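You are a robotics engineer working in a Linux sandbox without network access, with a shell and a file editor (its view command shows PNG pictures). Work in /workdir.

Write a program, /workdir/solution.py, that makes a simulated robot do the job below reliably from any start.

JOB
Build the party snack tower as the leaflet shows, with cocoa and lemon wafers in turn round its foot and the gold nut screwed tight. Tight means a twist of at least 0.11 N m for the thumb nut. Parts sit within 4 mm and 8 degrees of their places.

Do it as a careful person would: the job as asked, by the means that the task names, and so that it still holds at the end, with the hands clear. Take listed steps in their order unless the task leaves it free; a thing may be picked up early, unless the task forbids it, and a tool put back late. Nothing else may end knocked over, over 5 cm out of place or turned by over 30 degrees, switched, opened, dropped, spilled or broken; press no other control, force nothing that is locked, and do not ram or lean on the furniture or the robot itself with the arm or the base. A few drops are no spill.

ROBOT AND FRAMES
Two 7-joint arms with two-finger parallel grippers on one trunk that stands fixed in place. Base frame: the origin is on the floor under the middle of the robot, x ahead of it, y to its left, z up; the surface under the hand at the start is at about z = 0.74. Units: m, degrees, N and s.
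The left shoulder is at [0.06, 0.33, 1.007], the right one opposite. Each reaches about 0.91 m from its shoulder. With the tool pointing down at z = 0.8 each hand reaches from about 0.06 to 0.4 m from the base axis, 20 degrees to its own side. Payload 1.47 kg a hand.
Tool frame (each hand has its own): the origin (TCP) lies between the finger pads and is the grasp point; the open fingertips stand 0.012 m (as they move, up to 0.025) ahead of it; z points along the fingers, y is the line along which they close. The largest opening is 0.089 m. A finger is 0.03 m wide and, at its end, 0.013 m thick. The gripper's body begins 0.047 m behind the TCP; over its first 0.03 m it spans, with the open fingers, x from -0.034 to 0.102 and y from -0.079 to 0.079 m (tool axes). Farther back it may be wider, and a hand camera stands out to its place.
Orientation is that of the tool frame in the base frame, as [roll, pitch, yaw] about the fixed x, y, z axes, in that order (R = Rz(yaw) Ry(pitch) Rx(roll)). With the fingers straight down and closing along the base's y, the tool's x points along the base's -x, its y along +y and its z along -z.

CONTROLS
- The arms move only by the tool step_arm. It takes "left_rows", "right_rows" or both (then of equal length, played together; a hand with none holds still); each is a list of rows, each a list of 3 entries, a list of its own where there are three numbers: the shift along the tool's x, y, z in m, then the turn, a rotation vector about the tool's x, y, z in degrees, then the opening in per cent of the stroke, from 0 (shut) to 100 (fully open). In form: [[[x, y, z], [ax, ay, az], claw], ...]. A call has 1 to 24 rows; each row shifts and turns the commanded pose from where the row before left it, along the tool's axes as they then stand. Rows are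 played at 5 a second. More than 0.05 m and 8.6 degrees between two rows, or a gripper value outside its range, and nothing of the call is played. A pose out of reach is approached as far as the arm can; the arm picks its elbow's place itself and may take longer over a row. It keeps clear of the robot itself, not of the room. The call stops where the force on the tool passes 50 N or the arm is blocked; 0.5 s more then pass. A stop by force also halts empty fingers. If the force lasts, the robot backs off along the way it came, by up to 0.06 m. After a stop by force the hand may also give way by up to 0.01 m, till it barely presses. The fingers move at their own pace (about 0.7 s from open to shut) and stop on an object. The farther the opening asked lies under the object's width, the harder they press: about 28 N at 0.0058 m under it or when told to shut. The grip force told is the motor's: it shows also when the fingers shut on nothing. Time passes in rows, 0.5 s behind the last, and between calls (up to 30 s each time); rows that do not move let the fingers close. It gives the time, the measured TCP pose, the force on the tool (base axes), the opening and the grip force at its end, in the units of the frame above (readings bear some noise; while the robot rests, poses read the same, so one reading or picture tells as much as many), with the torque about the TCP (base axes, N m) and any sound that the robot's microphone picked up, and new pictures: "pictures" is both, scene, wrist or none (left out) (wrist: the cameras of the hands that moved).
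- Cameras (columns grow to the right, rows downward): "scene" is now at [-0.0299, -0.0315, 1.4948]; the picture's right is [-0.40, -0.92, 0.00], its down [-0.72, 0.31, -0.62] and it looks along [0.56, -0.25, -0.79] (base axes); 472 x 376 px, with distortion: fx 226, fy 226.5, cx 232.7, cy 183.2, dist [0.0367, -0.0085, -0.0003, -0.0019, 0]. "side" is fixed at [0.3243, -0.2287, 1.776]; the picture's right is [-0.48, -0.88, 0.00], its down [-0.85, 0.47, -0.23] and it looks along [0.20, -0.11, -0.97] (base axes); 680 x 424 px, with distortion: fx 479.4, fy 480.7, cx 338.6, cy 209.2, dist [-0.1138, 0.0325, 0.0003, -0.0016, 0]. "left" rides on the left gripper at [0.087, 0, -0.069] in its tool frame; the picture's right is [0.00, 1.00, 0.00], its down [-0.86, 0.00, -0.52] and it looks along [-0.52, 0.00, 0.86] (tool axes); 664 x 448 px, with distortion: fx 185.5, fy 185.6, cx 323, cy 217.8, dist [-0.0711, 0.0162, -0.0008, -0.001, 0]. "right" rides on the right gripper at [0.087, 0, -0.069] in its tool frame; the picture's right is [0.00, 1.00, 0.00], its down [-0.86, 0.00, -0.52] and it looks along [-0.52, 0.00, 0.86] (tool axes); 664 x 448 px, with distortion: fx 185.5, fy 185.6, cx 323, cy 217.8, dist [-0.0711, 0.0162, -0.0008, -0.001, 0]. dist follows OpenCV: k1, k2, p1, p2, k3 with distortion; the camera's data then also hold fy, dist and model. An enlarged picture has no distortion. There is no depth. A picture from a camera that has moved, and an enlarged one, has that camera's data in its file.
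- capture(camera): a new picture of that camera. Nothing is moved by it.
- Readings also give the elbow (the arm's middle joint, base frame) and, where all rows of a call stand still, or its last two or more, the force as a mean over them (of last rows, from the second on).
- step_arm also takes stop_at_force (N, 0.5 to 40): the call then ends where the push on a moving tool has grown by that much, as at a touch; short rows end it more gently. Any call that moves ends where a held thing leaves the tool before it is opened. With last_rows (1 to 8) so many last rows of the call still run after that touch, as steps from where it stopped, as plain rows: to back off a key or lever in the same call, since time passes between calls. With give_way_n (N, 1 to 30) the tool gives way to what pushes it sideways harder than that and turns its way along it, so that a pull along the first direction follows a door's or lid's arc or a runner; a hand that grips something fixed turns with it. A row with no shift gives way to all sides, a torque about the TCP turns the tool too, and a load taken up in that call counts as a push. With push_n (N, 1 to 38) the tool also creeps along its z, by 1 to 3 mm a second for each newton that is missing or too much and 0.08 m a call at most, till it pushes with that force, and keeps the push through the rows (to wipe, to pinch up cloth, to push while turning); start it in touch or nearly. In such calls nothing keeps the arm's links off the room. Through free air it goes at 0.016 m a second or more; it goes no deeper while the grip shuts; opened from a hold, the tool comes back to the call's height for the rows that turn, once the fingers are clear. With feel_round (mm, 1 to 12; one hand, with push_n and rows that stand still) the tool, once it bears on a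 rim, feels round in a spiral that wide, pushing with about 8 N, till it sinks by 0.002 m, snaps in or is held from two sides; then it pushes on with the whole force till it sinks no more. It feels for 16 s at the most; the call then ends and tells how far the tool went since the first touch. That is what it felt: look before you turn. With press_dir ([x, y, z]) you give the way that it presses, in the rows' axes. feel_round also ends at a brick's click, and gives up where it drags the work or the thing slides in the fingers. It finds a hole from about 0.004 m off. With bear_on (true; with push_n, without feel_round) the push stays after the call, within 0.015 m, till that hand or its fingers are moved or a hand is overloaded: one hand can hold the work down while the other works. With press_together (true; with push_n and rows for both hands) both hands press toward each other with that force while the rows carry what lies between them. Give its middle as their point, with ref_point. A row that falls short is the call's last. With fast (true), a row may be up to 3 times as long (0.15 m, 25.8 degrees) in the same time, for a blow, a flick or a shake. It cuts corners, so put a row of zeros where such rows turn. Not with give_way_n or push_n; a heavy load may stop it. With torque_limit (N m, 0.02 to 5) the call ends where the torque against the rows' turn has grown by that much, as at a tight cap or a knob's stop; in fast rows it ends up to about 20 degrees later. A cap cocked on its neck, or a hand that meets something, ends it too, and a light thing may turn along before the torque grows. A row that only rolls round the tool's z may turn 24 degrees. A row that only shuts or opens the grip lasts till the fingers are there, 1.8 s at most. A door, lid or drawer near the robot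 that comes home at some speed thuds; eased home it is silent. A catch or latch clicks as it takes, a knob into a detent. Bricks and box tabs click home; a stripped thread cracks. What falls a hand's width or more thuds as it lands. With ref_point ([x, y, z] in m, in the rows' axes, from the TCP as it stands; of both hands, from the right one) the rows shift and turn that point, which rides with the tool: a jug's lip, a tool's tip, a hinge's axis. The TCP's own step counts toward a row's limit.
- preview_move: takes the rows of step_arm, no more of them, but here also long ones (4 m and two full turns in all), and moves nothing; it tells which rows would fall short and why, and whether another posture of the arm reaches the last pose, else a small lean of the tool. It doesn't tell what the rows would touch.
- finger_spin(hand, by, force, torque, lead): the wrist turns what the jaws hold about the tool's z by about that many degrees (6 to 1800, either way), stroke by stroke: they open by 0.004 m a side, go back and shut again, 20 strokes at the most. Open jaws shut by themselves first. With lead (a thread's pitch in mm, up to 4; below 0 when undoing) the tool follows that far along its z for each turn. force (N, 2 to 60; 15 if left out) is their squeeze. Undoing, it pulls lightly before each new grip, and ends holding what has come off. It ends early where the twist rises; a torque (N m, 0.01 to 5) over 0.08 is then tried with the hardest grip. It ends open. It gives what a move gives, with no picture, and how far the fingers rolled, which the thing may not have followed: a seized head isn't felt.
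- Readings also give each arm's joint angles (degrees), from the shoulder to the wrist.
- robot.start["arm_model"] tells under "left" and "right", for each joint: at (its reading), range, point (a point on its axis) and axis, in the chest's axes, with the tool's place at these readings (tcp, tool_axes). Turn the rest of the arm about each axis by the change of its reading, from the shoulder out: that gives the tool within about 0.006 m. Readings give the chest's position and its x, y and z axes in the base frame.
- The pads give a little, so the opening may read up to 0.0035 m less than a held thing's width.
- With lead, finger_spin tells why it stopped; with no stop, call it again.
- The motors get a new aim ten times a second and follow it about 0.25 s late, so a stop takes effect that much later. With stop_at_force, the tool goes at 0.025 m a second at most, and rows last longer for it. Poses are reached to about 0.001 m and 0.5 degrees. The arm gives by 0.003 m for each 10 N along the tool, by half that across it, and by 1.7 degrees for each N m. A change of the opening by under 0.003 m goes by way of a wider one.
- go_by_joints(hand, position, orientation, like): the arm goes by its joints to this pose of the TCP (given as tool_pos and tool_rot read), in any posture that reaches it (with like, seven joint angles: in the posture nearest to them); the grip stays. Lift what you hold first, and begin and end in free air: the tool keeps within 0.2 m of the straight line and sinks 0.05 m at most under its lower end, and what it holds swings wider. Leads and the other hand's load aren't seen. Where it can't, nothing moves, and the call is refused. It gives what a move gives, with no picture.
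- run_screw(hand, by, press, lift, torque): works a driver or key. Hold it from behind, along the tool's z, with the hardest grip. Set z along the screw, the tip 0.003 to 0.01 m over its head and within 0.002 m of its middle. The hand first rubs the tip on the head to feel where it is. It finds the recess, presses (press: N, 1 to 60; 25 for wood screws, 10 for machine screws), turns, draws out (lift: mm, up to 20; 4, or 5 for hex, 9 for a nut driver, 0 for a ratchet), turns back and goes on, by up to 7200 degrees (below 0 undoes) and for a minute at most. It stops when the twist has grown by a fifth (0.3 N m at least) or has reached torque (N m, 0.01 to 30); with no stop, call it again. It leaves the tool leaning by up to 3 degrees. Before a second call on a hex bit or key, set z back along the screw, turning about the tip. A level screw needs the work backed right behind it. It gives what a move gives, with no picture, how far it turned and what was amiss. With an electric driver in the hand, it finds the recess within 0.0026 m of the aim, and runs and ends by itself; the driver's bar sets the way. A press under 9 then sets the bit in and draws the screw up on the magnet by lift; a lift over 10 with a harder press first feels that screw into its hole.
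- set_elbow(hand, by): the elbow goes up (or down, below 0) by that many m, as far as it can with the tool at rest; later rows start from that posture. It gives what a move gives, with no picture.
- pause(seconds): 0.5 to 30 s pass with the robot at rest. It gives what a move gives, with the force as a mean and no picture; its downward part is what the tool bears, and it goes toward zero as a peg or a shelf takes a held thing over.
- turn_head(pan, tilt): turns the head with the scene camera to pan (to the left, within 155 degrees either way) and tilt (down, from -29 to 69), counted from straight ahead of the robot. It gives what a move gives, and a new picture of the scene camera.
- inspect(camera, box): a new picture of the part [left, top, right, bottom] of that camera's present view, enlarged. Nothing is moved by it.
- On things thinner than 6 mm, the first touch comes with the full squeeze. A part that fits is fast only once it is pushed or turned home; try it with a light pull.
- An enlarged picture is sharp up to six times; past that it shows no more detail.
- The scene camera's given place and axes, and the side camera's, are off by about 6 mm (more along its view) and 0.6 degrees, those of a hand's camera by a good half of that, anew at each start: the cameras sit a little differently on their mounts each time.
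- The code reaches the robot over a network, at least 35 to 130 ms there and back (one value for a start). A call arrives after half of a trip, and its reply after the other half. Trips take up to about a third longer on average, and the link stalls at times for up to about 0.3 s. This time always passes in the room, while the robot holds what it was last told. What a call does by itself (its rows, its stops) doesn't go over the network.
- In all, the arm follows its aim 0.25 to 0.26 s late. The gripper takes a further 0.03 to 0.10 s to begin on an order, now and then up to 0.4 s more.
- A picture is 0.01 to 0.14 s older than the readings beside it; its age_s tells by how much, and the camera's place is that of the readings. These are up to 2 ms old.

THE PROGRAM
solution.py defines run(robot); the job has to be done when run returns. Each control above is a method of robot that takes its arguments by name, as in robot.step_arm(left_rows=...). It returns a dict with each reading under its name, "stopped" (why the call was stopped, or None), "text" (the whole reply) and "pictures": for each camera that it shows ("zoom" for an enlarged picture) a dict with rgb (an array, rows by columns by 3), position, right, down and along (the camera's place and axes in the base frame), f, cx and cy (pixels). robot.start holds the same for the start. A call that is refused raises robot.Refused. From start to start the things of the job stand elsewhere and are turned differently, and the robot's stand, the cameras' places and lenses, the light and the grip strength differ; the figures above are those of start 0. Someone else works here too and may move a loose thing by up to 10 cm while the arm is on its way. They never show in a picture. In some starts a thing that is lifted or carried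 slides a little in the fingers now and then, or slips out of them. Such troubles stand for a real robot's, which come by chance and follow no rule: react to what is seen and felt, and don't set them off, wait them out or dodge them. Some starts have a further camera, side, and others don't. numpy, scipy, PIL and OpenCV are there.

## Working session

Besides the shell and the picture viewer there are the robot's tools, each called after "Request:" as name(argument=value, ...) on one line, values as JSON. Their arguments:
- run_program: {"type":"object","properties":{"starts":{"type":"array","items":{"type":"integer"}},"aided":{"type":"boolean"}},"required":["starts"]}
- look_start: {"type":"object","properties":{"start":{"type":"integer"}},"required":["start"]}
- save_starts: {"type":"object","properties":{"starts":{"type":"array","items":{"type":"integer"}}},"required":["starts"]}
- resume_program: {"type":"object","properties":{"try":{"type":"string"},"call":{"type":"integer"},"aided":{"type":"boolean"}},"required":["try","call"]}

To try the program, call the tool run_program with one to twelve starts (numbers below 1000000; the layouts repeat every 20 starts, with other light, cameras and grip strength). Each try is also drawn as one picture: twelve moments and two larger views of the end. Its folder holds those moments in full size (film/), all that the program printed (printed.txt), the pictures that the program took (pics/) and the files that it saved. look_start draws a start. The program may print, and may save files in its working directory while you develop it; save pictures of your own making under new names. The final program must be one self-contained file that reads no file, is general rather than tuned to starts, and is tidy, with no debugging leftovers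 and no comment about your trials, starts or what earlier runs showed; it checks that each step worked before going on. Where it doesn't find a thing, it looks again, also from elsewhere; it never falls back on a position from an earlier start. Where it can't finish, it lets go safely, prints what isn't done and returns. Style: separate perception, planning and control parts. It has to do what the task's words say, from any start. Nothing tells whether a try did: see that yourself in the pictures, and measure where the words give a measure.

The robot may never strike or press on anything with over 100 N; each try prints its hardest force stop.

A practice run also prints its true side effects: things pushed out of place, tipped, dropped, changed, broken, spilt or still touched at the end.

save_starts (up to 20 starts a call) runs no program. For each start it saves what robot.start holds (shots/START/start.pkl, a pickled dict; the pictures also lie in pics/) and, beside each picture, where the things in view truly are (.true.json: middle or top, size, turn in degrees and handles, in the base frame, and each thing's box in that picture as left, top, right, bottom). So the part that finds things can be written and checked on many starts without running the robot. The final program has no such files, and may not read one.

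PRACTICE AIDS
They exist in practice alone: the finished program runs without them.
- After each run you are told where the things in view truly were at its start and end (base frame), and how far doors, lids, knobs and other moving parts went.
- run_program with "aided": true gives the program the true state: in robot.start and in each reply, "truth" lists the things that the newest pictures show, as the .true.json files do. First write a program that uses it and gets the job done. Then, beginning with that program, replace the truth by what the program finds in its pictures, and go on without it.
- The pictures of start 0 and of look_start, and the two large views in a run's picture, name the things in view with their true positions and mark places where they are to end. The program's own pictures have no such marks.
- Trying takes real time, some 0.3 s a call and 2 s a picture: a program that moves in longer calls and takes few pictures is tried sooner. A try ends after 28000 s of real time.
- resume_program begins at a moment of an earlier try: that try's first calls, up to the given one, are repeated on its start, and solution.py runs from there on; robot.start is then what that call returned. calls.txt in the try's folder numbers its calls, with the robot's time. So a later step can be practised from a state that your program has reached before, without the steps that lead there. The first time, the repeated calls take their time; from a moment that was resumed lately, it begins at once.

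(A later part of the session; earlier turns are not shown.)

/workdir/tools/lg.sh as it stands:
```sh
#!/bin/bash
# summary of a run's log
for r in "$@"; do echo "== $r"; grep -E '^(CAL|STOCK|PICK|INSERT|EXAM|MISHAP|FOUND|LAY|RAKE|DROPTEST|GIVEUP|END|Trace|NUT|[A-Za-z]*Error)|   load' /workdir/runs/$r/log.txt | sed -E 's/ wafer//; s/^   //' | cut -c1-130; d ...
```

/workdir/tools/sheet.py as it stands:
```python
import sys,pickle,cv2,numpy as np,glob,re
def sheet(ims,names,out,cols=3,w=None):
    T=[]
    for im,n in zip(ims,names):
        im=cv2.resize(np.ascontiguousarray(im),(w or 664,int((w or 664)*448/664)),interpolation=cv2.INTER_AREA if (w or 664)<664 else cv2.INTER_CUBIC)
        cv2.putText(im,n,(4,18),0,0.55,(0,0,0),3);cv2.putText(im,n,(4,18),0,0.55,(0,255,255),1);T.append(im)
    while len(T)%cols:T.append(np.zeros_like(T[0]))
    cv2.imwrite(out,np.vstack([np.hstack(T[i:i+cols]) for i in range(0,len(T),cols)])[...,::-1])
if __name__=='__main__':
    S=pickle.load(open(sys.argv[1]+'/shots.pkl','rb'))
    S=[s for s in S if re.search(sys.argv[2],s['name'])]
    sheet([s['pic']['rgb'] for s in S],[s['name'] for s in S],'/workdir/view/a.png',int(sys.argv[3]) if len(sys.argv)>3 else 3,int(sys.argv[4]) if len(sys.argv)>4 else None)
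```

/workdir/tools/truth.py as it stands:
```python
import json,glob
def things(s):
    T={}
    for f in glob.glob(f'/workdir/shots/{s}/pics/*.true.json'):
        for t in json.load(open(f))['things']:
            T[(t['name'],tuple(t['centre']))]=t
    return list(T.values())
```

```bash
cd /workdir; cat src/f_job.py
```

```text
# ======================================================================================================
# The job
# ======================================================================================================

PARKED = shift(0.3, 0.3, 1.08) @ pointing_down(90)
FIRST_LOOKOUTS = [(0.42, -0.2), (0.42, 0.05), (0.42, -0.5), (0.62, -0.2), (0.62, 0.05), (0.62, -0.5)]
# Places to look from, counted from the base: the usual ones, then others for what those do not show.
LOOKOUTS = [(0, 0.22), (0.2, 0.22), (0.2, -0.02), (0.2, -0.26), (0.2, -0.48), (0, -0.48), (0, -0.26), (0, -0.02)]
SPARE_LOOKOUTS = [(0.1, 0.1), (0.1, -0.14), (0.1, -0.37), (0.1, -0.62), (0.3, -0.4), (0.3, -0.14), (-0.1, -0.3),
                  (-0.1, 0.1)]
# Shifts along the tool's x and y with which a part that does not go in is tried again; x is the less sure.
PECKS = np.array([0.00065 * np.sqrt(k) * np.array([1.6 * np.cos(2.4 * k), np.sin(2.4 * k)]) for k in range(28)])
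# The twist in N m to which the nut is tightened, with a good margin over what the job asks.
TIGHT = 0.2
PATIENCE = 8


def box(centre, low, high):
    """The corners of a box, given from a centre."""
    return centre + np.array(list(itertools.product(*zip(low, high))))


class Builder:
    """Carries out the leaflet's steps with the right arm, and checks each one."""

    def __init__(self, robot):
        self.arm, self.idle_arm = Arm(robot, "right"), Arm(robot, "left")
        self.scene, self.steps = Scene(), leaflet_steps()
        self.planner = Planner(self.arm.kinematics, self.scene)
        self.unsure, self.tight, self.vain_searches, self.rakes = False, False, 0, 0

    def open_slots(self, slots=None):
        return [slot for slot in slots or itertools.chain(*self.steps) if slot not in self.scene.tower.filled]

    def wanted(self):
        return [HOLDER] + [slot.shape for slot in self.open_slots()]

    # ---- Moving and looking ----

    def travel(self, goal):
        arm = self.arm
        points = hand_points(arm.reading("opening"), arm.load)
        way = self.planner.route(arm.aim, arm.reading("joint angles"), goal, points)
        if distance(way[0], arm.aim) > 0.001 and not arm.glide(way[0]):
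            raise Mishap("the hand was held back on its way up")
        for pose in way[1:]:
            arm.swing(pose)
        if distance(way[-1], goal) > 0.001 and not arm.feel_to(goal, 8):
            raise Mishap("the hand met something on its way down")

    def rise(self, height):
        """Lifts the hand straight up, by the height or as far as it reaches."""
        lifts = [raised(self.arm.aim, lift) for lift in np.linspace(height, 0, 8)]
        self.arm.glide(self.arm.kinematics.first_reached(lifts), 0.008)

    def view_from(self, lookout, points):
        """A view of the points from a tool pose in free air, with the fingers opened out of the way."""
        self.travel(lookout)
        self.arm.set_fingers(Arm.STROKE)
        return self.arm.look(points)

    def overlook(self, spot):
        """A view of the table round a spot, from high above it."""
        spot, tool = np.r_[spot, self.scene.table], pointing_down(180, 20)
        tool = shift(*spot + 0.38 * Z - (tool @ self.arm.mount)[:3, 3]) @ tool
        inward = unit((self.arm.kinematics.shoulder - spot) * [1, 1, 0])
        lookout = self.arm.kinematics.first_reached([shift(*0.02 * k * inward) @ tool for k in range(20)])
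        return self.view_from(lookout, box(spot, (-0.2, -0.36, 0), (0.29, 0.36, 0)))

    def circle(self, spot, height, aside=0.0, top=0.1):
        """Views of a spot of the table, up to the top, from each side that the hand can get to; at least that high."""
        centre, views = np.r_[spot[:2], self.scene.table], []
        points = box(centre, (-0.1, -0.1, 0), (0.1, 0.1, top))
        for yaw in (60, 180, 300) if self.arm.aim[1, 0] > 0 else (300, 180, 60):
            lookout = shift(*centre + height * Z) @ pointing_down(yaw) @ shift(aside)
            with contextlib.suppress(Mishap):
                views.append(self.view_from(self.planner.clear_above(lookout, Arm.STROKE), points))
        return views

    def calibrate(self, views):
        base = Part(BASE, self.scene.tower.pose)
        calibrate(self.arm.camera, base, views, self.scene.loose)
        self.scene.tower.pose, self.scene.table = base.pose, base.pose[2, 3]

    def survey(self):
        """Finds the base, calibrates the camera on it, and finds everything else."""
        scene, views = self.scene, []
        self.idle_arm.swing(PARKED)
        for spot in FIRST_LOOKOUTS:
            views.append(self.overlook(spot))
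            if scene.tower.search(views, scene.chart, scene.table, []):
                break
        else:
            raise Mishap("the base is not to be found")
        close = self.circle(scene.tower.pose[:3, 3], 0.235, top=BASE.height)
        views += [self.overlook(scene.tower.pose[:2, 3] + offset) for offset in LOOKOUTS]
        self.calibrate(close + closest_views(views, scene.tower.pose[:3, 3], 5))
        scene.map_table(views)
        scene.take_stock(views, self.wanted())
        scene.map_footprints()
        self.unsure = bool(scene.missing(self.wanted()))
        if scene.having(POST):
            close += self.circle(scene.tower.pose[:3, 3], 0.13, top=BASE.height)
            self.calibrate(close + closest_views(views, scene.tower.pose[:3, 3], 5))

    def look_round(self, step):
        """Finds again whatever has moved or fallen: first near the hand, then all over the table."""
        scene, views = self.scene, []
        centre, hand = scene.tower.pose[:2, 3], self.arm.pose[:2, 3]
        close = self.audit(step) if np.linalg.norm(hand - centre) < 0.13 else []
        spots = sorted(centre + LOOKOUTS, key=lambda spot: np.linalg.norm(spot - hand)) + list(centre + SPARE_LOOKOUTS)
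        for count, spot in enumerate(spots, 1):
            views.append(self.overlook(spot))
            if count in (2, 4, 8, 12, 16):
                near = closest_views(views, scene.tower.pose[:3, 3], 3)
                tower_seen = not near or scene.follow_tower(near)
                if self.find_missing(close + views[-8:]) and tower_seen:
                    break
        else:
            self.vain_searches += not any(scene.having(slot.shape) for slot in self.open_slots(step))
        self.unsure = False

    def find_missing(self, views):
        """Seeks what is missing in the views, and looks closer at doubtful finds; tells whether all is found."""
        scene = self.scene
        doubtful = scene.take_stock(views, self.wanted(), fallen=True, least=SURE)
        if doubtful:
            for part in doubtful:
                top = max(0.1, part.span[1] - scene.table)
                views = views + self.circle(part.middle, max(0.22, top + 0.06), 0.03, top)
            scene.forget(doubtful)
            scene.take_stock(views, self.wanted(), fallen=True)
        return set(scene.missing(self.wanted())) <= {HOLDER}

    def audit(self, slots):
        """Looks at the tower from all round, notes which of the slots are rightly filled, and gives the views."""
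        scene, tower = self.scene, self.scene.tower
        top = max(tower.top, *(tower.place_of(slot)[2, 3] + slot.shape.height for slot in slots)) - scene.table
        views = self.circle(tower.pose[:3, 3], max(top, 0.17) + 0.06, 0.07, top)
        scene.follow_tower(views)
        for slot in slots:
            self.note(slot, *scene.examine(slot, views))
        return views

    def note(self, slot, part, seated):
        """Books a slot as filled or open; a part that sits badly counts as loose again."""
        scene = self.scene
        scene.tower.filled = [other for other in scene.tower.filled if other is not slot] + [slot] * seated
        if part is not None:
            scene.loose = [other for other in scene.loose if not overlap(other, part)] + [part] * (not seated)

    # ---- Handling ----

    def fetch(self, slots):
        """Takes up a part for one of the slots, first any that lies on the tower, or else makes room to take one."""
        parts = [part for part in self.scene.loose if any(part.shape is slot.shape for slot in slots)]
        if not parts:
            raise Mishap(f"no {slots[0].shape.name} is to be found")
        parts = [part for part in parts if self.scene.tower.bears(part)] or parts
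        planner, hemmed_in = self.planner, parts[self.rakes % len(parts)]
        choice = planner.direct(parts, slots) or planner.indirect(parts) or planner.clearing(hemmed_in)
        if choice:
            self.pick(*choice)
        else:
            self.rake(hemmed_in)

    def hover(self, part, tool, opening):
        """Brings the hand over a tool pose at a part, and checks that part and its neighbours from there."""
        arm, scene = self.arm, self.scene
        top = max(part.span[1] + 0.05, scene.table + 0.135)
        self.travel(arm.kinematics.first_reached([raised(tool, lift)
                                                  for lift in np.linspace(top - tool[2, 3], 0.04, 6)]))
        arm.set_fingers(opening)
        view = arm.look(box(part.middle, (-0.1, -0.1, -0.04), (0.1, 0.1, 0.04)))
        near = [other for other in scene.loose if np.linalg.norm(other.middle - part.middle) < 0.2]
        if not scene.check(near, [view]):
            raise Mishap("things have been moved")

    def reach_down(self, part, tool, grip):
        """Lowers the open fingers round the part; tells whether they got to the tool pose.

        The tips come forward as the fingers shut. Close above a surface they feel for it first, and back off.
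        """
        arm, gap = self.arm, grip.gap(part, tool, self.scene.table)
        arm.glide(raised(tool, arm.aim[2, 3] - tool[2, 3]), 0.003)
        if gap > 0.004:
            return arm.feel_to(tool) or distance(arm.pose, tool) < 0.004
        if not arm.feel_to(raised(tool, 0.003)):
            return False
        advance = max(0, fingertip(grip.width) - fingertip(grip.wide))
        untouched = arm.feel_to(raised(tool, -gap - advance - 0.003), 2.5, 0.0015)
        return arm.glide(tool if untouched else raised(arm.aim, advance + grip.skim), 0.002)

    def pick(self, part, tool, load):
        """Takes the part with the tool pose; where that fails, the part is forgotten and has to be found anew."""
        arm, name = self.arm, part.shape.name
        self.planner.failed.append(tool)
        self.hover(part, tool, load.grip.wide)
        tool, load.origin = part.pose @ inverse(load.pose), part.pose
        if not self.planner.has_room(part, tool, load.grip.wide):
            return
        self.scene.forget([part])
        if not self.reach_down(part, tool, load.grip):
            self.rise(0.1)
            raise Mishap(f"the hand met something on its way to the {name}")
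        arm.set_fingers(0)
        if not arm.holds(load.grip.width):
            arm.set_fingers(load.grip.wide)
            self.rise(0.1)
            raise Mishap(f"the {name} was not between the fingers")
        load.pose = shift(*(inverse(arm.pose) @ tool)[:3, 3] * [1, 0, 1]) @ load.pose
        arm.load = load
        self.planner.failed.pop()

    def rake(self, part):
        """Presses a fingertip on a part that leaves no room for the fingers, and draws it into the open."""
        arm = self.arm
        self.rakes += 1
        self.hover(part, self.planner.raking(part)[0], 0)
        tool, way = self.planner.raking(part)
        self.travel(raised(tool, 0.02))
        if not arm.feel_to(raised(tool, -0.006), 3, 0.003):
            arm.glide(shift(*way) @ arm.aim, 0.003, push_n=4, press_dir=(-tool[2, :3]).tolist())
        self.scene.forget([part])
        self.unsure = True
        self.rise(0.1)

    def look_with_load(self, points):
        """A view of the points and of the load, whose place in the fingers is measured anew."""
        arm = self.arm
        view = arm.look(np.r_[points, carry(arm.pose @ arm.load.pose, arm.load.shape.corners)])
        follow_load(arm.load, view, self.scene.parts())
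        return view

    def put_down(self):
        """Sets the load on a free spot of the table."""
        arm, load = self.arm, self.arm.load
        place = self.planner.lay_by(load, [slot for slot in self.open_slots() if slot.shape is load.shape])
        self.travel(raised(place, 0.04) @ inverse(load.pose))
        self.look_with_load(place[None, :3, 3])
        arm.glide(raised(place, 0.035) @ inverse(load.pose), 0.004)
        arm.feel_to(raised(place, -0.004) @ inverse(load.pose), 4, 0.003)
        arm.let_go()
        self.scene.loose.append(Part(load.shape, place))
        self.rise(0.05)

    def line_up(self, slots):
        """Brings the load just over a slot, measuring the tower on the way; gives the slot and the load's seat."""
        arm, scene, tower, load = self.arm, self.scene, self.scene.tower, self.arm.load
        views = []
        for close in (False, True):
            cost, slot, spin = self.planner.fitting(load, slots)
            if np.isinf(cost):
                raise Mishap(f"there is no room to set the {load.shape.name} in")
            seat = tower.place_of(slot) @ spin
            if close:
                goal = seat @ shift(0, 0, slot.over) @ inverse(load.pose)
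                points = box(seat[:3, 3], (-0.06, -0.06, 0), (0.06, 0.06, 0.03))
            else:
                tool = raised(seat, max(tower.top, scene.table + 0.1) + 0.03 - seat[2, 3]) @ inverse(load.pose)
                back = -unit(tool[:3, 0] * [1, 1, 0])
                goal = arm.kinematics.first_reached([shift(*way * back - drop * Z) @ tool for drop in (0, 0.015)
                                                     for way in (0.08, 0.06, 0.04, 0.02, 0, -0.04)])
                points = box(tower.pose[:3, 3], (-0.1, -0.1, 0), (0.1, 0.1, tower.top - scene.table))
            self.travel(goal)
            views.append(self.look_with_load(points))
            if not scene.follow_tower(views):
                raise Mishap("the tower is not to be seen")
        return slot, tower.place_of(slot) @ spin

    def insert(self, slot, seat):
        """Lowers the load into the slot, trying a little to each side if it meets the rim; tells whether it is in."""
        arm, short = self.arm, self.arm.load.grip.short
        across = unit(arm.aim[:3, 1] * [1, 1, 0])
        level_axes = np.c_[np.cross(across, Z), across]

        def tool(height, aside=(0, 0)):
            return shift(*level_axes @ aside) @ seat @ shift(0, 0, height) @ inverse(arm.load.pose)
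        height = slot.depth + 0.004
        arm.glide(tool(slot.over), 0.003)
        if not arm.feel_to(tool(height), 5):
            return False
        arm.settle(tool(height))
        rim = 0.0
        for count, aside in enumerate(PECKS if slot.shape in (NUT, STAR) else 1.4 * PECKS[:18]):
            if count:
                arm.feel_to(tool(height, aside), 5, 0.001)
            arm.feel_to(tool(short - 0.002, aside), 5, 0.003)
            height = (inverse(seat) @ arm.pose @ arm.load.pose)[2, 3]
            if height < max(slot.play + short, rim - 0.6 * slot.depth):
                return True
            rim, height = max(rim, height), height + 0.004
            arm.glide(raised(arm.aim, 0.004), 0.002)
        return False

    def lower_round_wafers(self, slot, seat):
        """Lowers the large collar, off centre till the inner finger is past the wafers' tops; tells if it went."""
        arm, short = self.arm, self.arm.load.grip.short
        outward = (seat @ turn(Z, finger_bearing(arm.load)))[:3, 0]

        def tool(height, aside):
            return shift(*aside * outward + height * Z) @ seat @ inverse(arm.load.pose)
        arm.glide(tool(slot.over, 0.008), 0.003)
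        arm.settle(tool(slot.over, 0.008))
        for height, aside in ((short + 0.015, 0.008), (short + 0.002, 0.0015)):
            if not arm.feel_to(tool(height, aside), 3, 0.002):
                arm.glide(raised(arm.aim, 0.001))
                break
        return (inverse(seat) @ arm.pose @ arm.load.pose)[2, 3] < slot.play + short

    def screw_down(self, seat):
        """Spins the nut down its thread and tightens it; the hand ends open round it. Tells whether it is tight."""
        arm = self.arm
        home, opening, arm.load = seat @ inverse(arm.load.pose), arm.load.grip.wide, None
        for _ in range(6):
            stopped = arm.spin(720, opening)
            lift = 0.0005 if stopped else max(0.0005, arm.pose[2, 3] - home[2, 3] - 0.001)
            arm.unwind(raised(home, lift))
            if stopped and self.tighten(opening):
                return True
        return False

    def tighten(self, opening):
        """Turns the nut in small steps, pressing so that the tower cannot turn along; tells whether it is tight.

        The post and the tier turn along to the end of their play; they are brought back to its middle.
        """
        arm, felt, sunk = self.arm, [0.0, 0.0], 0.0
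        arm.set_fingers(0)
        while len(felt) < 30 and np.mean(felt[-2:]) < TIGHT:
            sink = 0.0012 * (arm.reading("wrist_force")[2] < 5 and sunk < 0.006)
            sunk += sink
            if not arm.play([raised(arm.aim, -sink) @ turn(Z, 4 if felt[-1] < 0.1 else 2)]):
                raise Mishap("the hand was held back at the nut")
            felt.append(arm.twist())
        for _ in range(5):
            arm.play([arm.aim @ turn(Z, -1.2)])
            if arm.twist() < 0.05:
                break
        arm.play([raised(arm.aim, min(sunk, 0.002))])
        arm.play([arm.aim @ turn(Z, -3)])
        arm.set_fingers(opening)
        return np.mean(felt[-2:]) >= TIGHT

    def place(self, slots):
        """Sets the load into one of the slots and checks that it sits there."""
        arm, scene, load = self.arm, self.scene, self.arm.load
        load.tries += 1
        slot, seat = slots[0], scene.tower.place_of(slots[0])
        if not (load.shape is NUT and np.linalg.norm((seat - load.origin)[:2, 3]) < 0.004):
            slot, seat = self.line_up(slots)
            if not (self.lower_round_wafers if load.shape is LARGE_COLLAR else self.insert)(slot, seat):
                self.planner.failed.append(seat @ inverse(load.pose))
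                raise Mishap(f"the {load.shape.name} does not go in")
        if load.shape is STAR:
            slot.pose = inverse(scene.tower.pose @ scene.tower.lean) @ seat
        if load.shape is NUT:
            self.tight = self.screw_down(seat)
        else:
            arm.let_go()
        self.rise(0.11 if load.shape is LARGE_COLLAR else 0.07)
        view = arm.look(box(seat[:3, 3], (-0.09, -0.09, 0), (0.09, 0.09, load.shape.height)))
        scene.tower.filled.append(slot)
        if not (scene.follow_tower([view]) and scene.examine(slot, [view])[1]):
            self.audit([slot])
        if load.shape is NUT and not self.tight:
            self.note(slot, scene.examine(slot, [view])[0], False)
        if slot not in scene.tower.filled:
            raise Mishap(f"the {load.shape.name} does not sit right")

    # ---- The whole job ----

    def advance(self, step):
        """One move towards finishing the step."""
        load, slots = self.arm.load, self.open_slots(step)
        if load is None:
            self.look_round(step) if self.unsure else self.fetch(slots)
        elif load.tries < 2 and np.isfinite(self.planner.fitting(load, slots)[0]):
            self.place(slots)
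        else:
            self.put_down()

    def build(self, step):
        """Finishes a step, in spite of a few mishaps."""
        mishaps = 0
        for _ in range(5 * (PATIENCE + len(step))):
            if not self.open_slots(step):
                return
            try:
                self.advance(step)
            except Mishap as mishap:
                print(f"Mishap: {mishap}.")
                mishaps, self.unsure = mishaps + 1, True
                if mishaps > PATIENCE + len(step) or self.vain_searches > 2:
                    break
        raise Mishap(f"the step with the {step[0].shape.name} does not come off")

    def finish(self):
        """Builds all steps, looks the tower over, and makes good what is then found amiss on top of it."""
        for _ in range(2):
            for step in self.steps:
                self.build(step)
            self.audit(list(itertools.chain(*self.steps[-3:])))
            if not self.open_slots():
                return

    def withdraw(self):
        """Lets go of anything still held and takes the hand clear of the tower."""
        if self.arm.load is not None:
            self.put_down()
        self.overlook(self.scene.tower.pose[:2, 3] + (0, -0.26))

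    def report(self):
        missing = collections.Counter(slot.shape.name for slot in self.open_slots())
        undone = [f"{count} x {name} not in place" for name, count in missing.items()]
        undone += ["nut not tight"] * (not self.tight)
        print("Not done: " + ", ".join(undone) + "." if undone else "The tower is built and its nut is tight.")


def run(robot):
    builder = Builder(robot)
    try:
        builder.survey()
        builder.finish()
    except Mishap as mishap:
        print(f"Giving up: {mishap}.")
    try:
        builder.withdraw()
    except Mishap as mishap:
        print(f"The hand could not be taken clear: {mishap}.")
    builder.report()
```

```bash
cd /workdir; bash tools/lg.sh 036_start91 | tail -70 | cut -c1-130
```

```text
FOUND post (647.5 -340.7 753.0 y-27.4 t89.9)59 11
STOCK missing [] 85s
PICK mint roll (538.2 -492.1 739.5 y-0.1 t0.0) tool (538.2 -492.1 813.6 y-165.1 t180.0) w 0.02 True
LAY (470.0 -616.0 739.5 y0.0 t0.0) 1s
DROPTEST mint roll 0.12 0.27
MISHAP #102 the mint roll has slipped out of the fingers
FOUND mint roll (521.7 -526.3 739.5 y-0.4 t0.0)68 2
STOCK missing [] 9s
PICK upper tier (677.6 -249.7 739.5 y30.3 t0.0) tool (677.6 -249.7 782.9 y-149.7 t180.0) w 0.032 True
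LAY (494.0 -667.0 739.5 y0.0 t0.0) 0s
load 61 moved [1.0 0.3 -0.9] [0.3 -0.0 0.0]
PICK mint roll (585.4 -540.8 739.5 y0.1 t0.0) tool (585.4 -540.8 813.6 y-179.9 t180.0) w 0.02 True
LAY (647.0 -256.0 739.5 y30.0 t0.0) 1s
load 72 moved [-0.0 -0.3 -0.5] [-0.1 -0.0 0.0]
PICK mint roll (521.8 -526.7 739.5 y-0.4 t0.0) tool (521.8 -526.7 813.6 y-45.4 t180.0) w 0.02 True
LAY (527.0 -550.0 739.5 y0.0 t0.0) 1s
load 70 moved [0.0 -0.4 5.7] [-0.1 -0.0 0.0]
PICK mint roll (527.0 -550.0 739.5 y0.0 t0.0) tool (527.0 -550.0 813.6 y180.0 t180.0) w 0.02 True
LAY (527.0 -550.0 739.5 y0.0 t0.0) 1s
load 69 moved [-0.0 0.2 -0.7] [0.1 0.0 -0.0]
PICK mint roll (527.0 -550.0 739.5 y0.0 t0.0) tool (527.0 -550.0 813.6 y180.0 t180.0) w 0.02 True
LAY (527.0 -550.0 739.5 y0.0 t0.0) 1s
load 68 moved [0.0 0.2 -0.4] [0.1 0.0 -0.0]
PICK mint roll (527.0 -550.0 739.5 y0.0 t0.0) tool (527.0 -550.0 813.6 y180.0 t180.0) w 0.02 True
LAY (527.0 -550.0 739.5 y0.0 t0.0) 1s
load 62 moved [0.0 0.4 0.6] [0.0 -0.0 0.0]
PICK mint roll (527.0 -550.0 739.5 y0.0 t0.0) tool (527.0 -550.0 813.6 y180.0 t180.0) w 0.02 True
LAY (527.0 -550.0 739.5 y0.0 t0.0) 0s
load 64 moved [0.0 -0.5 -0.6] [-0.1 -0.0 0.0]
PICK mint roll (527.0 -550.0 739.5 y0.0 t0.0) tool (527.0 -550.0 813.6 y180.0 t180.0) w 0.02 True
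LAY (527.0 -550.0 739.5 y0.0 t0.0) 0s
load 69 moved [-0.0 -0.2 -0.8] [-0.1 0.0 0.0]
PICK mint roll (527.0 -550.0 739.5 y0.0 t0.0) tool (527.0 -550.0 813.6 y180.0 t180.0) w 0.02 True
LAY (527.0 -550.0 739.5 y0.0 t0.0) 0s
load 65 moved [-0.0 -0.4 -0.6] [-0.1 0.0 0.0]
PICK mint roll (527.0 -550.0 739.5 y0.0 t0.0) tool (527.0 -550.0 813.6 y180.0 t180.0) w 0.02 True
LAY (527.0 -550.0 739.5 y0.0 t0.0) 0s
load 59 moved [-0.0 -0.4 -0.5] [-0.1 0.0 0.0]
PICK mint roll (527.0 -550.0 739.5 y0.0 t0.0) tool (527.0 -550.0 813.6 y180.0 t180.0) w 0.02 True
LAY (527.0 -550.0 739.5 y0.0 t0.0) 0s
load 66 moved [-0.0 -0.2 -0.4] [-0.1 0.0 -0.0]
PICK mint roll (527.0 -550.0 739.5 y0.0 t0.0) tool (527.0 -550.0 813.6 y180.0 t180.0) w 0.02 True
LAY (527.0 -550.0 739.5 y0.0 t0.0) 0s
load 69 moved [0.0 -0.3 -0.5] [0.0 0.0 0.0]
PICK mint roll (527.0 -550.0 739.5 y0.0 t0.0) tool (527.0 -550.0 813.6 y180.0 t180.0) w 0.02 True
LAY (527.0 -550.0 739.5 y0.0 t0.0) 0s
load 70 moved [-0.0 0.1 -0.5] [-0.1 -0.0 0.0]
PICK mint roll (527.0 -550.0 739.5 y0.0 t0.0) tool (527.0 -550.0 813.6 y180.0 t180.0) w 0.02 True
LAY (527.0 -550.0 739.5 y0.0 t0.0) 1s
load 64 moved [-0.0 0.3 -0.1] [0.2 0.0 -0.0]
PICK mint roll (527.0 -550.0 739.5 y0.0 t0.0) tool (527.0 -550.0 813.6 y180.0 t180.0) w 0.02 True
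LAY (527.0 -550.0 739.5 y0.0 t0.0) 1s
load 69 moved [-0.0 -0.1 -0.8] [-0.1 0.0 0.0]
PICK mint roll (527.0 -550.0 739.5 y0.0 t0.0) tool (527.0 -550.0 813.6 y180.0 t180.0) w 0.02 True
LAY (527.0 -550.0 739.5 y0.0 t0.0) 0s
load 70 moved [0.0 0.0 -0.5] [0.0 0.0 0.0]
PICK mint roll (527.0 -550.0 739.5 y0.0 t0.0) tool (527.0 -550.0 813.6 y180.0 t180.0) w 0.02 True
LAY (527.0 -550.0 739.5 y0.0 t0.0) 0s
load 69 moved [-0.0 -0.0 0.1] [-0.1 0.0 0.0]
PICK mint roll (527.0 -550.0 739.5 y0.0 t0.0) tool (527.0 -550.0 813.6 y180.0 t180.0) w 0.02 True
LAY (527.0 -550.0 739.5 y0.0 t0.0) 0s
load 67 moved [0.0 -0.0 -0.6] [0.0 -0.0 -0.0]
PICK mint roll (527.0 -550.0 739.5 y0.0 t0.0) tool (527.0 -550.0 813.6 y180.0 t180.0) w 0.02 True
LAY (527.0 -550.0 739.5 y0.0 t0.0) 0s
load 70 moved [0.0 -0.1 -0.1] [0.0 -0.0 -0.0]
PICK mint roll (527.0 -550.0 739.5 y0.0 t0.0) tool (527.0 -550.0 813.6 y180.0 t180.0) w 0.02 True
GIVEUP the step with the post does not come off
LAY (527.0 -550.0 739.5 y0.0 t0.0) 0s
load 68 moved [-0.0 -0.3 5.4] [-0.1 -0.0 0.0]
END t809
```

```bash
cd /workdir; cat src/d_planning.py
```

```text
# ======================================================================================================
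# Planning
# ======================================================================================================

class Mishap(Exception):
    """A step did not go as planned."""


class Kinematics:
    """Forward and inverse kinematics of one arm, with the elbow kept upright."""
    WRIST = 0.247
    LOW, HIGH = np.array([[-140, -105, -90, 16, -120, 8, -173], [140, 105, 90, 178, 120, 160, 173]])

    def __init__(self, start, side):
        model = start["arm_model"][side]
        chest = shift(*start["chest position"])
        chest[:3, :3] = np.array(start["chest axes"]).T
        self.readings = np.radians(model["at"])
        self.points = carry(chest, np.array(model["point"]))
        self.axes = unit(np.array(model["axis"]) @ chest[:3, :3].T)
        self.tool = chest @ pose_of(model["tcp"], np.array(model["tool_axes"]).T)
        self.shoulder = self.points[0]

    def forward(self, joints):
        """Tool poses, and each joint's point and axis, for rows of joint angles in radians."""
        pose, points, axes = np.tile(np.eye(4), (len(joints), 1, 1)), [], []
        for point, axis, angles in zip(self.points, self.axes, (joints - self.readings).T[..., None, None]):
            points.append(pose[:, :3, :3] @ point + pose[:, :3, 3])
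            axes.append(pose[:, :3, :3] @ axis)
            cross, link = np.cross(np.eye(3), axis), np.tile(np.eye(4), (len(joints), 1, 1))
            link[:, :3, :3] += np.sin(angles) * cross + (1 - np.cos(angles)) * (cross @ cross)
            link[:, :3, 3] = point - link[:, :3, :3] @ point
            pose = pose @ link
        return pose @ self.tool, np.stack(points, 1), np.stack(axes, 1)

    def solve(self, tools):
        """Joint angles for a stack of tool poses, and by how many degrees each stays inside the easy range."""
        goal, along, free = tools[:, :3, 3], tools[:, :3, 2], [0, 1, 3, 4, 5]
        wrist = goal - self.WRIST * along - self.shoulder
        joints = np.tile(np.radians([0.0, 10, 0, 90, 0, 70, 0]), (len(tools), 1))
        joints[:, 0] = np.arctan2(wrist[:, 1], wrist[:, 0]) * np.sign(self.axes[0, 2])
        for _ in range(18):
            pose, points, axes = self.forward(joints)
            error = np.c_[goal - pose[:, :3, 3], 0.3 * (along - pose[:, :3, 2])]
            slopes = np.concatenate([np.cross(axes[:, free], pose[:, None, :3, 3] - points[:, free]),
                                     0.3 * np.cross(axes[:, free], pose[:, None, :3, 2])], 2)
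            step = np.linalg.solve(slopes @ slopes.swapaxes(1, 2) + 1e-4 * np.eye(5), slopes @ error[..., None])[..., 0]
            joints[:, free] += step / np.maximum(1, np.abs(step).max(1, keepdims=True) / 0.35)
        have, want = pose[:, :3, 0], tools[:, :3, 0]
        joints[:, 6] = np.arctan2((np.cross(have, want) * axes[:, 6]).sum(1), (have * want).sum(1))
        margin = np.minimum(np.degrees(joints) - self.LOW, self.HIGH - np.degrees(joints)).min(1)
        return joints, np.where(np.linalg.norm(error, axis=1) < 0.001, margin, -90.0)

    def first_reached(self, tools):
        """The first of the tool poses that the arm reaches with ease."""
        tools = np.array(tools)
        reached = np.flatnonzero(self.solve(tools)[1] > 1)
        if not len(reached):
            raise Mishap("a place is out of reach")
        return tools[reached[0]]


class Terrain:
    """The heights of all that stands on the table, widened by each of a row of safety margins.

    What is clear of it at one pose is clear all the way straight up from there.
    """

    def __init__(self, scene, parts, chart, widenings, ground):
        backdrop = scene.backdrop[scene.chart.index(chart.places)]
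        heights = np.where(backdrop > 0, scene.table + backdrop, ground).astype(np.float32)
        for part in parts:
            points = carry(part.pose, part.shape.cloud)
            points = points[np.argsort(points[:, 2])]
            cells = chart.index(points)
            heights[cells] = np.maximum(heights[cells], points[:, 2])
        self.chart, self.layers = chart, {}
        for count in range(1, max(widenings) + 1):
            pattern = cv2.MORPH_RECT if count % 2 else cv2.MORPH_CROSS
            heights = cv2.dilate(heights, cv2.getStructuringElement(pattern, (3, 3)))
            if count in widenings:
                self.layers[count * chart.cell] = heights + count * chart.cell

    def clearance(self, poses, points):
        """For each pose, the widest margin that the points keep."""
        world = carry(poses.astype(np.float32), points.astype(np.float32))
        cells, result = self.chart.index(world), np.zeros(len(poses))
        for margin, heights in self.layers.items():
            result[(world[..., 2] > heights[cells]).all(1)] = margin
        return result


class Grip:
    """A way to take a part.

    The fingers close across `width`, and reach `lead` past the point about which the hand leans. They stay `skim`
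    above the table and above the part's own `floor`. With it the part is let go `short` of its place, and the hand
    then backs out by `retreat`. A grip that is not `final` only serves to put the part somewhere handier.
    """

    def __init__(self, width, point, yaw=0, leans=(0, 15, 30, 45, 60, 90), lead=0.01, floor=-1.0, skim=0.002,
                 short=0.0, retreat=0.0, final=True, cost=0):
        self.width, self.floor, self.skim, self.short, self.retreat = width, floor, skim, short, retreat
        self.final, self.cost = final, cost
        self.wide, self.loose = width + 0.013, max(width + 0.007 * (width > 0.005), 0.006)
        self.tools = np.array([shift(*point) @ pointing_down(yaw, lean) @ shift(0, 0, lead - fingertip(width))
                               for lean in sorted({*leans, *(-lean for lean in leans)})])

    def gap(self, part, tools, table):
        """How far the shut fingertips stay above what the part lies on or its floor, at one tool pose or a stack."""
        tips = np.array([[x, y, fingertip(self.width)] for x in (-0.015, 0.015) for y in (-0.02, 0.02)])
        return carry(tools, tips)[..., 2].min(-1) - max(table, part.span[0], part.pose[2, 3] + self.floor)


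def collar_grips(collar, lean, short):
    point = (0, collar.corners[:, 1].max() - 0.001, collar.height - 0.014)
    return [Grip(0.002, point, yaw, leans, lead=0, short=short, final=leans == (lean,))
            for yaw in (0, 180) for leans in ((lean,), (15 - 15 * (lean > 0), 35))]


LYING = (30, 45, 60, 90)
WAFER_GRIPS = [Grip(0.04, (0, 0.008, 0.08), 90), Grip(0.04, (0, -0.008, 0.08), 90),
               Grip(0.02, (0, 0, 0.08), final=False), Grip(0.04, (0, 0, 0.045), 90, (90,), final=False),
               Grip(0.02, (0, 0, 0.045), 0, (90,), final=False)]
GRIPS = {
    POST: [Grip(0.024, (0, 0, 0.1185)), Grip(0.0277, (0, 0, 0.115), 90, LYING, cost=10),
           Grip(0.0277, (0, 0, 0.075), 90, LYING, cost=20), Grip(0.0277, (0, 0, 0.03), 90, (90,), final=False)],
    COCOA: WAFER_GRIPS,
    LEMON: WAFER_GRIPS,
    LARGE_COLLAR: collar_grips(LARGE_COLLAR, 19, 0.046),
    TIER: [Grip(0.032, (0, 0, 0.0187), yaw, (0, 12), lead=0, floor=0.0175, skim=0.001) for yaw in (0, 30)],
    NUT: [Grip(0.03, (0, 0, 0.025), leans=(0,), lead=0.008),
          Grip(0.03, (0, 0, 0.025), leans=(20, 45, 60, 90, 120, 135, 155, 180), lead=0.008, final=False)],
    ROLL: [Grip(0.02, (0, 0, 0.059)), Grip(0.02, (0, 0, 0.03), leans=(90,), final=False)],
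    SMALL_COLLAR: collar_grips(SMALL_COLLAR, 0, 0.006),
    STAR: [Grip(0.008, (0, 0, 0.065)), Grip(0.008, (0, 0, 0.076), leans=(0, 15), cost=15),
           Grip(0.008, (0, 0, 0.062), leans=(105, 120, 135), final=False),
           Grip(0.008, (0, 0, 0.021), 90, (35, 45, 55, 90), lead=0.004, skim=0, short=0.007, retreat=0.03, cost=10)],
}


class Load(Part):
    """A part in the fingers: its pose in the tool's frame, where it came from, and the tries made to fit it."""

    def __init__(self, part, tool, grip):
        super().__init__(part.shape, inverse(tool) @ part.pose)
        self.origin, self.grip, self.tries = part.pose, grip, 0


def hand_points(opening, load=None):
    skin = hand_model(round(1000 * opening))[1]
    return skin if load is None else np.r_[skin, carry(load.pose, load.shape.edges[:, :3])]


def finger_bearing(load):
    """In which direction from a held collar's middle the ends of the fingers are."""
    finger = inverse(load.pose) @ [0, 0, fingertip(0) - 0.012, 1]
    return np.degrees(np.arctan2(finger[1], finger[0]))


def slot_spins(slot, load):
    """Turns of the part about its axis that are as good as the slot's own pose."""
    if slot.shape in COLLARS:
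        return BASE.spins() @ turn(Z, -finger_bearing(load))
    return BASE.spins() if slot.shape is STAR else slot.shape.spins()


class Planner:
    """Chooses grips, places and ways through the air for one arm."""

    def __init__(self, kinematics, scene):
        self.kinematics, self.scene, self.failed = kinematics, scene, []

    def site(self, centre, parts):
        chart = Chart(centre[:2] - 0.3, centre[:2] + 0.3, 0.0015)
        near = [part for part in parts if np.linalg.norm(part.middle - centre) < 0.45]
        return Terrain(self.scene, near, chart, (1, 2, 3, 5, 8, 13), 0.0)

    def strain(self, tools, opening, terrain, lift=0.1):
        """How awkward each tool pose is; infinite where the hand has no room or cannot come straight down."""
        costs = np.full(len(tools), np.inf)
        level = np.flatnonzero((tilt(tools) > 117) & (np.abs(tools[:, 2, 1]) < 0.4))
        if len(level):
            tools = tools[level]
            column = np.concatenate([raised(tools, height) for height in (0, lift, lift + 0.07)])
            margins = self.kinematics.solve(column)[1].reshape(3, -1)
            points = hand_points(opening)
            ease, room = margins[:2].min(0), terrain.clearance(tools, points)
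            room[carry(tools, points[points[:, 2] < -0.02])[..., 2].min(1) < self.scene.table + 0.006] = 0
            cost = (0.04 / np.maximum(room, 1e-4) + 0.4 * np.maximum(0, 15 - ease) + 4 * (margins[2] < 2)
                    + (180 - tilt(tools)) / 8)
            for pose in self.failed:
                cost += 25 * (np.abs((tools - pose) * [1, 1, 1, 10]).max((1, 2)) < 0.15)
            costs[level] = np.where((room > 0) & (ease > 3), cost, np.inf)
        return costs

    def clear_above(self, tool, opening):
        """The tool pose, raised as far as the hand needs to keep well clear of everything."""
        tools = np.array([raised(tool, lift) for lift in np.arange(0, 0.2, 0.015)])
        clear = self.site(tool[:3, 3], self.scene.parts()).clearance(tools, hand_points(opening)) > 0.015
        if not clear.any():
            raise Mishap("a place has no room for the hand")
        return self.kinematics.first_reached(tools[clear])

    def has_room(self, part, tool, opening):
        terrain = self.site(part.middle, self.scene.parts(but=part))
        return np.isfinite(self.strain(tool[None], opening, terrain)[0])

    def takes(self, part, cleared=()):
        """For each grip and lean, the easiest way to take the part: (cost, tool pose, load)."""
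        others = [other for other in self.scene.parts(but=part) if other not in cleared]
        terrain, options = self.site(part.middle, others), []
        for grip in GRIPS[part.shape]:
            tools = (part.pose @ part.shape.spins() @ grip.tools[:, None]).reshape(-1, 4, 4)
            rises = np.maximum(0, grip.skim - grip.gap(part, tools, self.scene.table))
            tools[:, 2, 3] += rises
            costs = self.strain(tools, grip.wide, terrain) + grip.cost + np.where(rises > 0.019, np.inf, 200 * rises)
            for cost, row in zip(costs.reshape(len(grip.tools), -1), tools.reshape(len(grip.tools), -1, 4, 4)):
                if np.isfinite(cost.min()):
                    tool = row[cost.argmin()]
                    options.append((cost.min(), tool, Load(part, tool, grip)))
        return sorted(options, key=lambda option: option[0])

    def fittings(self, loads, slots, but=None):
        """Yields for each load the easiest way to set it into one of the slots: (cost, slot, spin)."""
        tower = self.scene.tower
        collar = any(slot.shape in COLLARS for slot in slots)
        parts = [part for part in (self.scene.loose if collar else self.scene.parts()) if part is not but]
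        terrain = self.site(tower.pose[:3, 3], parts)
        for load in loads:
            ways = [(slot, spin) for slot in slots if slot.shape is load.shape for spin in slot_spins(slot, load)]
            if not (ways and load.grip.final):
                yield np.inf, None, None
                continue
            tools = np.array([raised(tower.place_of(slot), load.grip.short) @ spin @ inverse(load.pose)
                              for slot, spin in ways])
            costs = self.strain(tools, load.grip.loose, terrain, ways[0][0].over + 0.04)
            yield costs.min(), *ways[costs.argmin()]

    def fitting(self, load, slots):
        return next(self.fittings([load], slots))

    def elbow_room(self, but):
        """For each cell of the table, how far it is from anything but bare wood and the given part."""
        chart, free = self.scene.chart, np.uint8(self.scene.bare)
        if but is not None:
            free[chart.index(carry(but.pose, but.shape.cloud))] = 1
        for part in self.scene.parts(but):
            free[chart.index(carry(part.pose, part.shape.cloud))] = 0
        return cv2.distanceTransform(free * (self.scene.backdrop == 0), cv2.DIST_L2, 5) * chart.cell

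    def free_spots(self, shape, rest, but):
        """Places on bare wood with room round them, within easy reach."""
        chart = self.scene.chart
        room = self.elbow_room(but) - np.linalg.norm(carry(rest, shape.corners)[:, :2], axis=1).max()
        reach = np.linalg.norm(chart.places - self.kinematics.shoulder[:2], axis=-1)
        score = np.where(room > 0.015, 1 + 4 * np.minimum(room, 0.07) - np.abs(reach - 0.5), 0).astype(np.float32)
        return [shift(*chart.place(*cell), self.scene.table) for cell in peaks(score, 4)]

    def standings(self, loads, rest, but=None):
        """For each load, the ways to put it on the table in the given rest, the easiest first: (cost, its pose)."""
        found = [[] for _ in loads]
        if loads[0].shape is STAR and tilt(rest) < 1:
            return found
        for spot in self.free_spots(loads[0].shape, rest, but):
            terrain = self.site(spot[:3, 3], self.scene.parts(but))
            yaws = np.array([spot @ turn(Z, yaw) for yaw in range(0, 360, 30)])
            for ways, load in zip(found, loads):
                spun = rest @ load.shape.spins()
                poses = yaws @ spun[np.argmax(tilt(spun @ inverse(load.pose)))]
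                costs = self.strain(poses @ inverse(load.pose), load.grip.wide, terrain)
                ways += [(cost, pose) for cost, pose in zip(costs, poses) if np.isfinite(cost)]
        return [sorted(ways, key=lambda way: way[0]) for ways in found]

    def lay_by(self, load, slots):
        """Where to put a load down: if possible so that it can go on into one of the slots, or be stood up."""
        laid = [Part(load.shape, pose) for rest in load.shape.rests for _, pose in self.standings([load], rest)[0][:24]]
        handy = itertools.chain((part for part in laid if self.direct([part], slots)),
                                (part for part in laid if self.indirect([part], upright=True)), laid)
        return next((part.pose for part in handy), load.origin)

    def direct(self, parts, slots):
        """The easiest way to take one of the parts and set it into a slot: (part, tool pose, load), or None."""
        least, best = np.inf, None
        for part in parts:
            ways = [way for way in self.takes(part) if way[2].grip.final and way[0] < least - 6][:12]
            for (cost, *way), fitting in zip(ways, self.fittings([way[2] for way in ways], slots, part)):
                if cost + fitting[0] < least:
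                    least, best = cost + fitting[0], (part, *way)
                if least < cost + 6:
                    break
        return best

    def indirect(self, parts, upright=False):
        """The easiest way to take one of the parts and put it elsewhere, upright if it can or must be, or None."""
        for index, part in itertools.product(range(1 if upright else 3), parts):
            options = self.takes(part)[:20] if index < len(part.shape.rests) else []
            if options:
                stands = self.standings([load for _, _, load in options], part.shape.rests[index], part)
                totals = [option[0] + ways[0][0] if ways else np.inf for option, ways in zip(options, stands)]
                if np.isfinite(totals).any():
                    return (part, *options[int(np.argmin(totals))][1:])
        return None

    def clearing(self, part):
        """The easiest way to stand a neighbour of a hemmed-in part elsewhere if that makes room, or None."""
        def gap(other):
            first, second = (carry(one.pose, one.shape.core)[:, :2] for one in (part, other))
            return np.linalg.norm(first[:, None] - second, axis=-1).min()
        near = sorted((other for other in self.scene.loose if other is not part and gap(other) < 0.07
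                       and other.shape not in (HOLDER, *SEATS_IN_HOLDER)), key=gap)
        return self.indirect(near, upright=True) if self.takes(part, near) else None

    def raking(self, part):
        """A tool pose with the shut fingers on top of a hemmed-in part, and the shift that draws it into the open."""
        cloud, room = carry(part.pose, part.shape.cloud), self.elbow_room(part)

        def freedom(way):
            return sum(np.sqrt(room[self.scene.chart.index(cloud + share * way)]).mean() for share in (0.3, 0.6, 1))
        spot = cloud[np.argmax(cloud[:, 2] - 0.15 * np.linalg.norm((cloud - part.middle)[:, :2], axis=1))]
        hands = np.array([pointing_down(yaw, lean) @ shift(0.012 * np.sign(lean), 0, -fingertip(0))
                          for yaw in range(0, 360, 15) for lean in (0, -20, 20, -40, 40)])
        terrain = self.site(part.middle, self.scene.parts(but=part))
        for way in sorted(np.c_[polygon(0.045, 16), np.zeros(16)], key=freedom, reverse=True)[:5]:
            tools = shift(*spot + 0.15 * way) @ hands
            costs = self.strain(tools, 0, terrain) + self.strain(shift(*way) @ tools, 0, terrain)
            if np.isfinite(costs.min()):
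                return tools[costs.argmin()], way
        raise Mishap(f"there is no way to take the {part.shape.name}")

    def route(self, start, posture, goal, points):
        """Poses that lead up from the start, across by the joints, and to a place straight above the goal."""
        scene, lifts = self.scene, np.array([0, 0.025, 0.05, 0.08, 0.11, 0.15, 0.19, 0.24, 0.3])
        chart = Chart(scene.chart.low, scene.chart.place(*scene.chart.size), 0.005)
        terrain = Terrain(scene, scene.parts(), chart, (1, 2, 5), scene.table)

        def stops(poses, costs):
            joints, margins = self.kinematics.solve(np.array(poses))
            return [stop for stop, margin in zip(zip(costs, poses, joints), margins) if margin > -3]

        def room(first, second):
            count = 4 + int(np.degrees(np.abs(second - first) * [3, 3, 3, 3, 2, 2, 1]).max() / 8)
            return terrain.clearance(self.kinematics.forward(np.linspace(first, second, count))[0], points).min()

        ups, downs = (stops([raised(pose, lift) for lift in lifts], lifts) for pose in (start, goal))
        ups = [(0, start, np.radians(posture))] + [up for up in ups if up[0] > 0]
        middle = (start[:3, 3] + goal[:3, 3] + self.kinematics.shoulder) / 3 + 0.1 * X
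        via = shift(*middle[:2], scene.table + 0.3) @ pointing_down(180, 10)
        vias = stops([via, raised(via, 0.12)], (0.4, 0.5))
        routes = [(up, down) for up in ups for down in downs] + list(itertools.product(ups, vias, downs))
        legs = functools.cache(lambda first, second: room(np.array(first), np.array(second)))
        for margin in (0.02, 0.009, 0.004):
            for way in sorted(routes, key=lambda way: sum(stop[0] for stop in way)):
                if all(legs(tuple(a[2]), tuple(b[2])) > margin for a, b in zip(way, way[1:])):
                    return [stop[1] for stop in way]
        raise Mishap("there is no clear way through the air")
```

```bash
cd /workdir; cat tools/off2.py; cat tools/t62.py; ls runs/036_start91 | head -30; ls runs/036_start91/*.pkl | wc -l; bash tools/lg.sh 036_start91 | head -24
```

```text
import sys,pickle,time,glob,os;sys.path.insert(0,'/workdir/tools')
from build import source
from truth import things
from sheet import sheet
exec(source(upto='f'))
SH = {s.name: s for s in SOUGHT + (BASE,)}
def pp(p):return '(%.1f %.1f %.1f y%.1f t%.1f)'%(*(1000*p[:3,3]),heading(p),tilt(p))
def mm(v): return '[' + ' '.join('%.1f' % (1000 * x) for x in v) + ']'
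def dg(v): return '[' + ' '.join('%.1f' % x for x in v) + ']'
class FakeRobot:
    class Refused(Exception):pass
    def __init__(s,run): s.start=pickle.load(open(f'/workdir/runs/{run}/start.pkl','rb'))
def restore(b, d):
    s, a = b.scene, b.arm; slots = sum(b.steps, [])
    s.table, s.tower.pose, s.tower.lean, s.tower.filled = d['table'], d['pose'].copy(), d['lean'], [slots[i] for i in d['filled']]
    s.loose = [Part(SH[n], p) for n, p in d['loose']]; a.camera.correction, a.camera.wood, a.width, a.aim, b.unsure, b.tight = d['corr'], d['wood'], d['width'], d['aim'], d['unsure'], d['tight']
    a.load = None
    if d['load']:
        n, pose, origin, g, tries = d['load']; a.load = Load(Part(SH[n], origin), np.eye(4), GRIPS[SH[n]][g]); a.load.pose, a.load.tries = pose, tries
    if 'bare' in d:
        s.bare = np.unpackbits(d['bare'])[:s.bare.size].reshape(s.bare.shape) > 0; s.backdrop = d['backdrop'].astype(np.float32); a.readings = d['readings']
def builder(run,n=None,kind='s'):
    b=Builder(FakeRobot(run))
    f=f'/workdir/runs/{run}/{kind}/%04d.pkl'%n if n is not None else sorted(glob.glob(f'/workdir/runs/{run}/s/*.pkl'))[0]
    d=pickle.load(open(f,'rb'));restore(b,d['state'] if kind=='v' else d);b.scene.first_views=[view(run,k,b.arm.camera) for k in numbers(run)[:12]];return b
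def view(run,n,cam):
    d=pickle.load(open(f'/workdir/runs/{run}/v/%04d.pkl'%n,'rb'));pic=dict(d['pic'],rgb=cv2.imdecode(d['png'],1))
    v=View(pic,cam,Part(hand_model(round(1000*d['opening']))[0],d['tool']));v.rgb=pic['rgb'];v.n=n;return v
def numbers(run): return [int(os.path.basename(f)[:4]) for f in sorted(glob.glob(f'/workdir/runs/{run}/v/*.pkl'))]
def draw(v,parts,k=1.5,crop=None):
    im=cv2.resize(v.rgb,None,fx=k,fy=k,interpolation=cv2.INTER_CUBIC);keep,v.load=v.load,[]
    for t in traces(parts+keep,[v],[]):
        for u in t.pixels:cv2.circle(im,(int((u[0]*k+(k-1)/2)*16),int((u[1]*k+(k-1)/2)*16)),14,(0,255,0),-1,cv2.LINE_AA,4)
    v.load=keep
    if crop is not None:
        c=(v.project(crop[0][None])[0]*k).astype(int);r=int(crop[1]*k);h=int(r*448/664)
        im=cv2.copyMakeBorder(im,r,r,r,r,0)[max(0,c[1]+r-h):c[1]+r+h,max(0,c[0]):c[0]+2*r]
    return im
from t60 import *
# t62.py cases: seek, cache the scene; then plan
for arg in [CASES[int(a)] if a.isdigit() else a for a in sys.argv[1:]]:
    b,shape,vs=setup(arg); s=b.scene; t=time.process_time(); f='/tmp/scene_%s.pkl'%arg
    if os.path.exists(f): s.loose=[Part(SH[n],p) for n,p in pickle.load(open(f,'rb'))]
    else:
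        s.take_stock(vs,b.wanted(),True,SURE); pickle.dump([(p.shape.name,p.pose) for p in s.loose],open(f,'wb'))
    slots=[x for x in b.open_slots() if x.shape is shape]; part=s.having(shape)[-1]
    print(arg,pp(part.pose),'%d'%(100*(agreement(part,closest_views(vs,part.middle),s.parts()) or 0)),'missing',[x.name for x in s.missing(b.wanted())])
    t=time.process_time(); opts=b.planner.takes(part)
    print('   takes',[(int(c),GRIPS[shape].index(l.grip),int(180-tilt(tl))) for c,tl,l in opts][:14])
    d=b.planner.direct([part],slots); print('   direct',d and (GRIPS[shape].index(d[2].grip),pp(d[1])))
    if not d:
        d=b.planner.indirect([part]); print('   indirect',d and (GRIPS[shape].index(d[2].grip),pp(d[1])))
        if d: print('   lay',pp(b.planner.lay_by(d[2],slots)))
    if not d:
        try: print('   rake',[pp(b.planner.raking(part)[0])])
        except Mishap as m: print('   ',m)
    print('   %.0fs'%(time.process_time()-t),flush=True)
calls.txt
film
film.png
log.txt
o
pics
printed.txt
s
solution.py
start.pkl
v
1
== 036_start91
CAL 8 [0.0 -0.2 -7.8] [ 0.14  0.11 -0.27] (512.7 -157.2 739.5 y30.5 t0.0)
STOCK missing [] 33s
CAL 11 [-0.1 -0.3 -8.0] [ 0.12  0.12 -0.27] (512.7 -157.2 739.5 y30.5 t0.0)
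PICK post (690.3 -384.6 744.0 y-91.6 t0.0) tool (690.3 -384.6 877.5 y88.4 t180.0) w 0.024 True
DROPTEST post 0.13 0.25
MISHAP #57 the post has slipped out of the fingers
FOUND cocoa (541.0 -480.4 749.1 y156.4 t90.0)54 2
FOUND mint roll (581.7 -506.1 749.3 y46.5 t90.0)72 2
FOUND post (647.3 -341.0 752.1 y-27.3 t89.7)59 2
STOCK missing [] 152s
FOUND cocoa (541.3 -480.0 749.1 y156.3 t90.0)67 11
FOUND mint roll (582.1 -504.8 749.3 y46.4 t90.0)73 11
FOUND post (647.5 -340.7 753.0 y-27.4 t89.9)59 11
STOCK missing [] 85s
PICK mint roll (538.2 -492.1 739.5 y-0.1 t0.0) tool (538.2 -492.1 813.6 y-165.1 t180.0) w 0.02 True
LAY (470.0 -616.0 739.5 y0.0 t0.0) 1s
DROPTEST mint roll 0.12 0.27
MISHAP #102 the mint roll has slipped out of the fingers
FOUND mint roll (521.7 -526.3 739.5 y-0.4 t0.0)68 2
STOCK missing [] 9s
PICK upper tier (677.6 -249.7 739.5 y30.3 t0.0) tool (677.6 -249.7 782.9 y-149.7 t180.0) w 0.032 True
LAY (494.0 -667.0 739.5 y0.0 t0.0) 0s
load 61 moved [1.0 0.3 -0.9] [0.3 -0.0 0.0]
```

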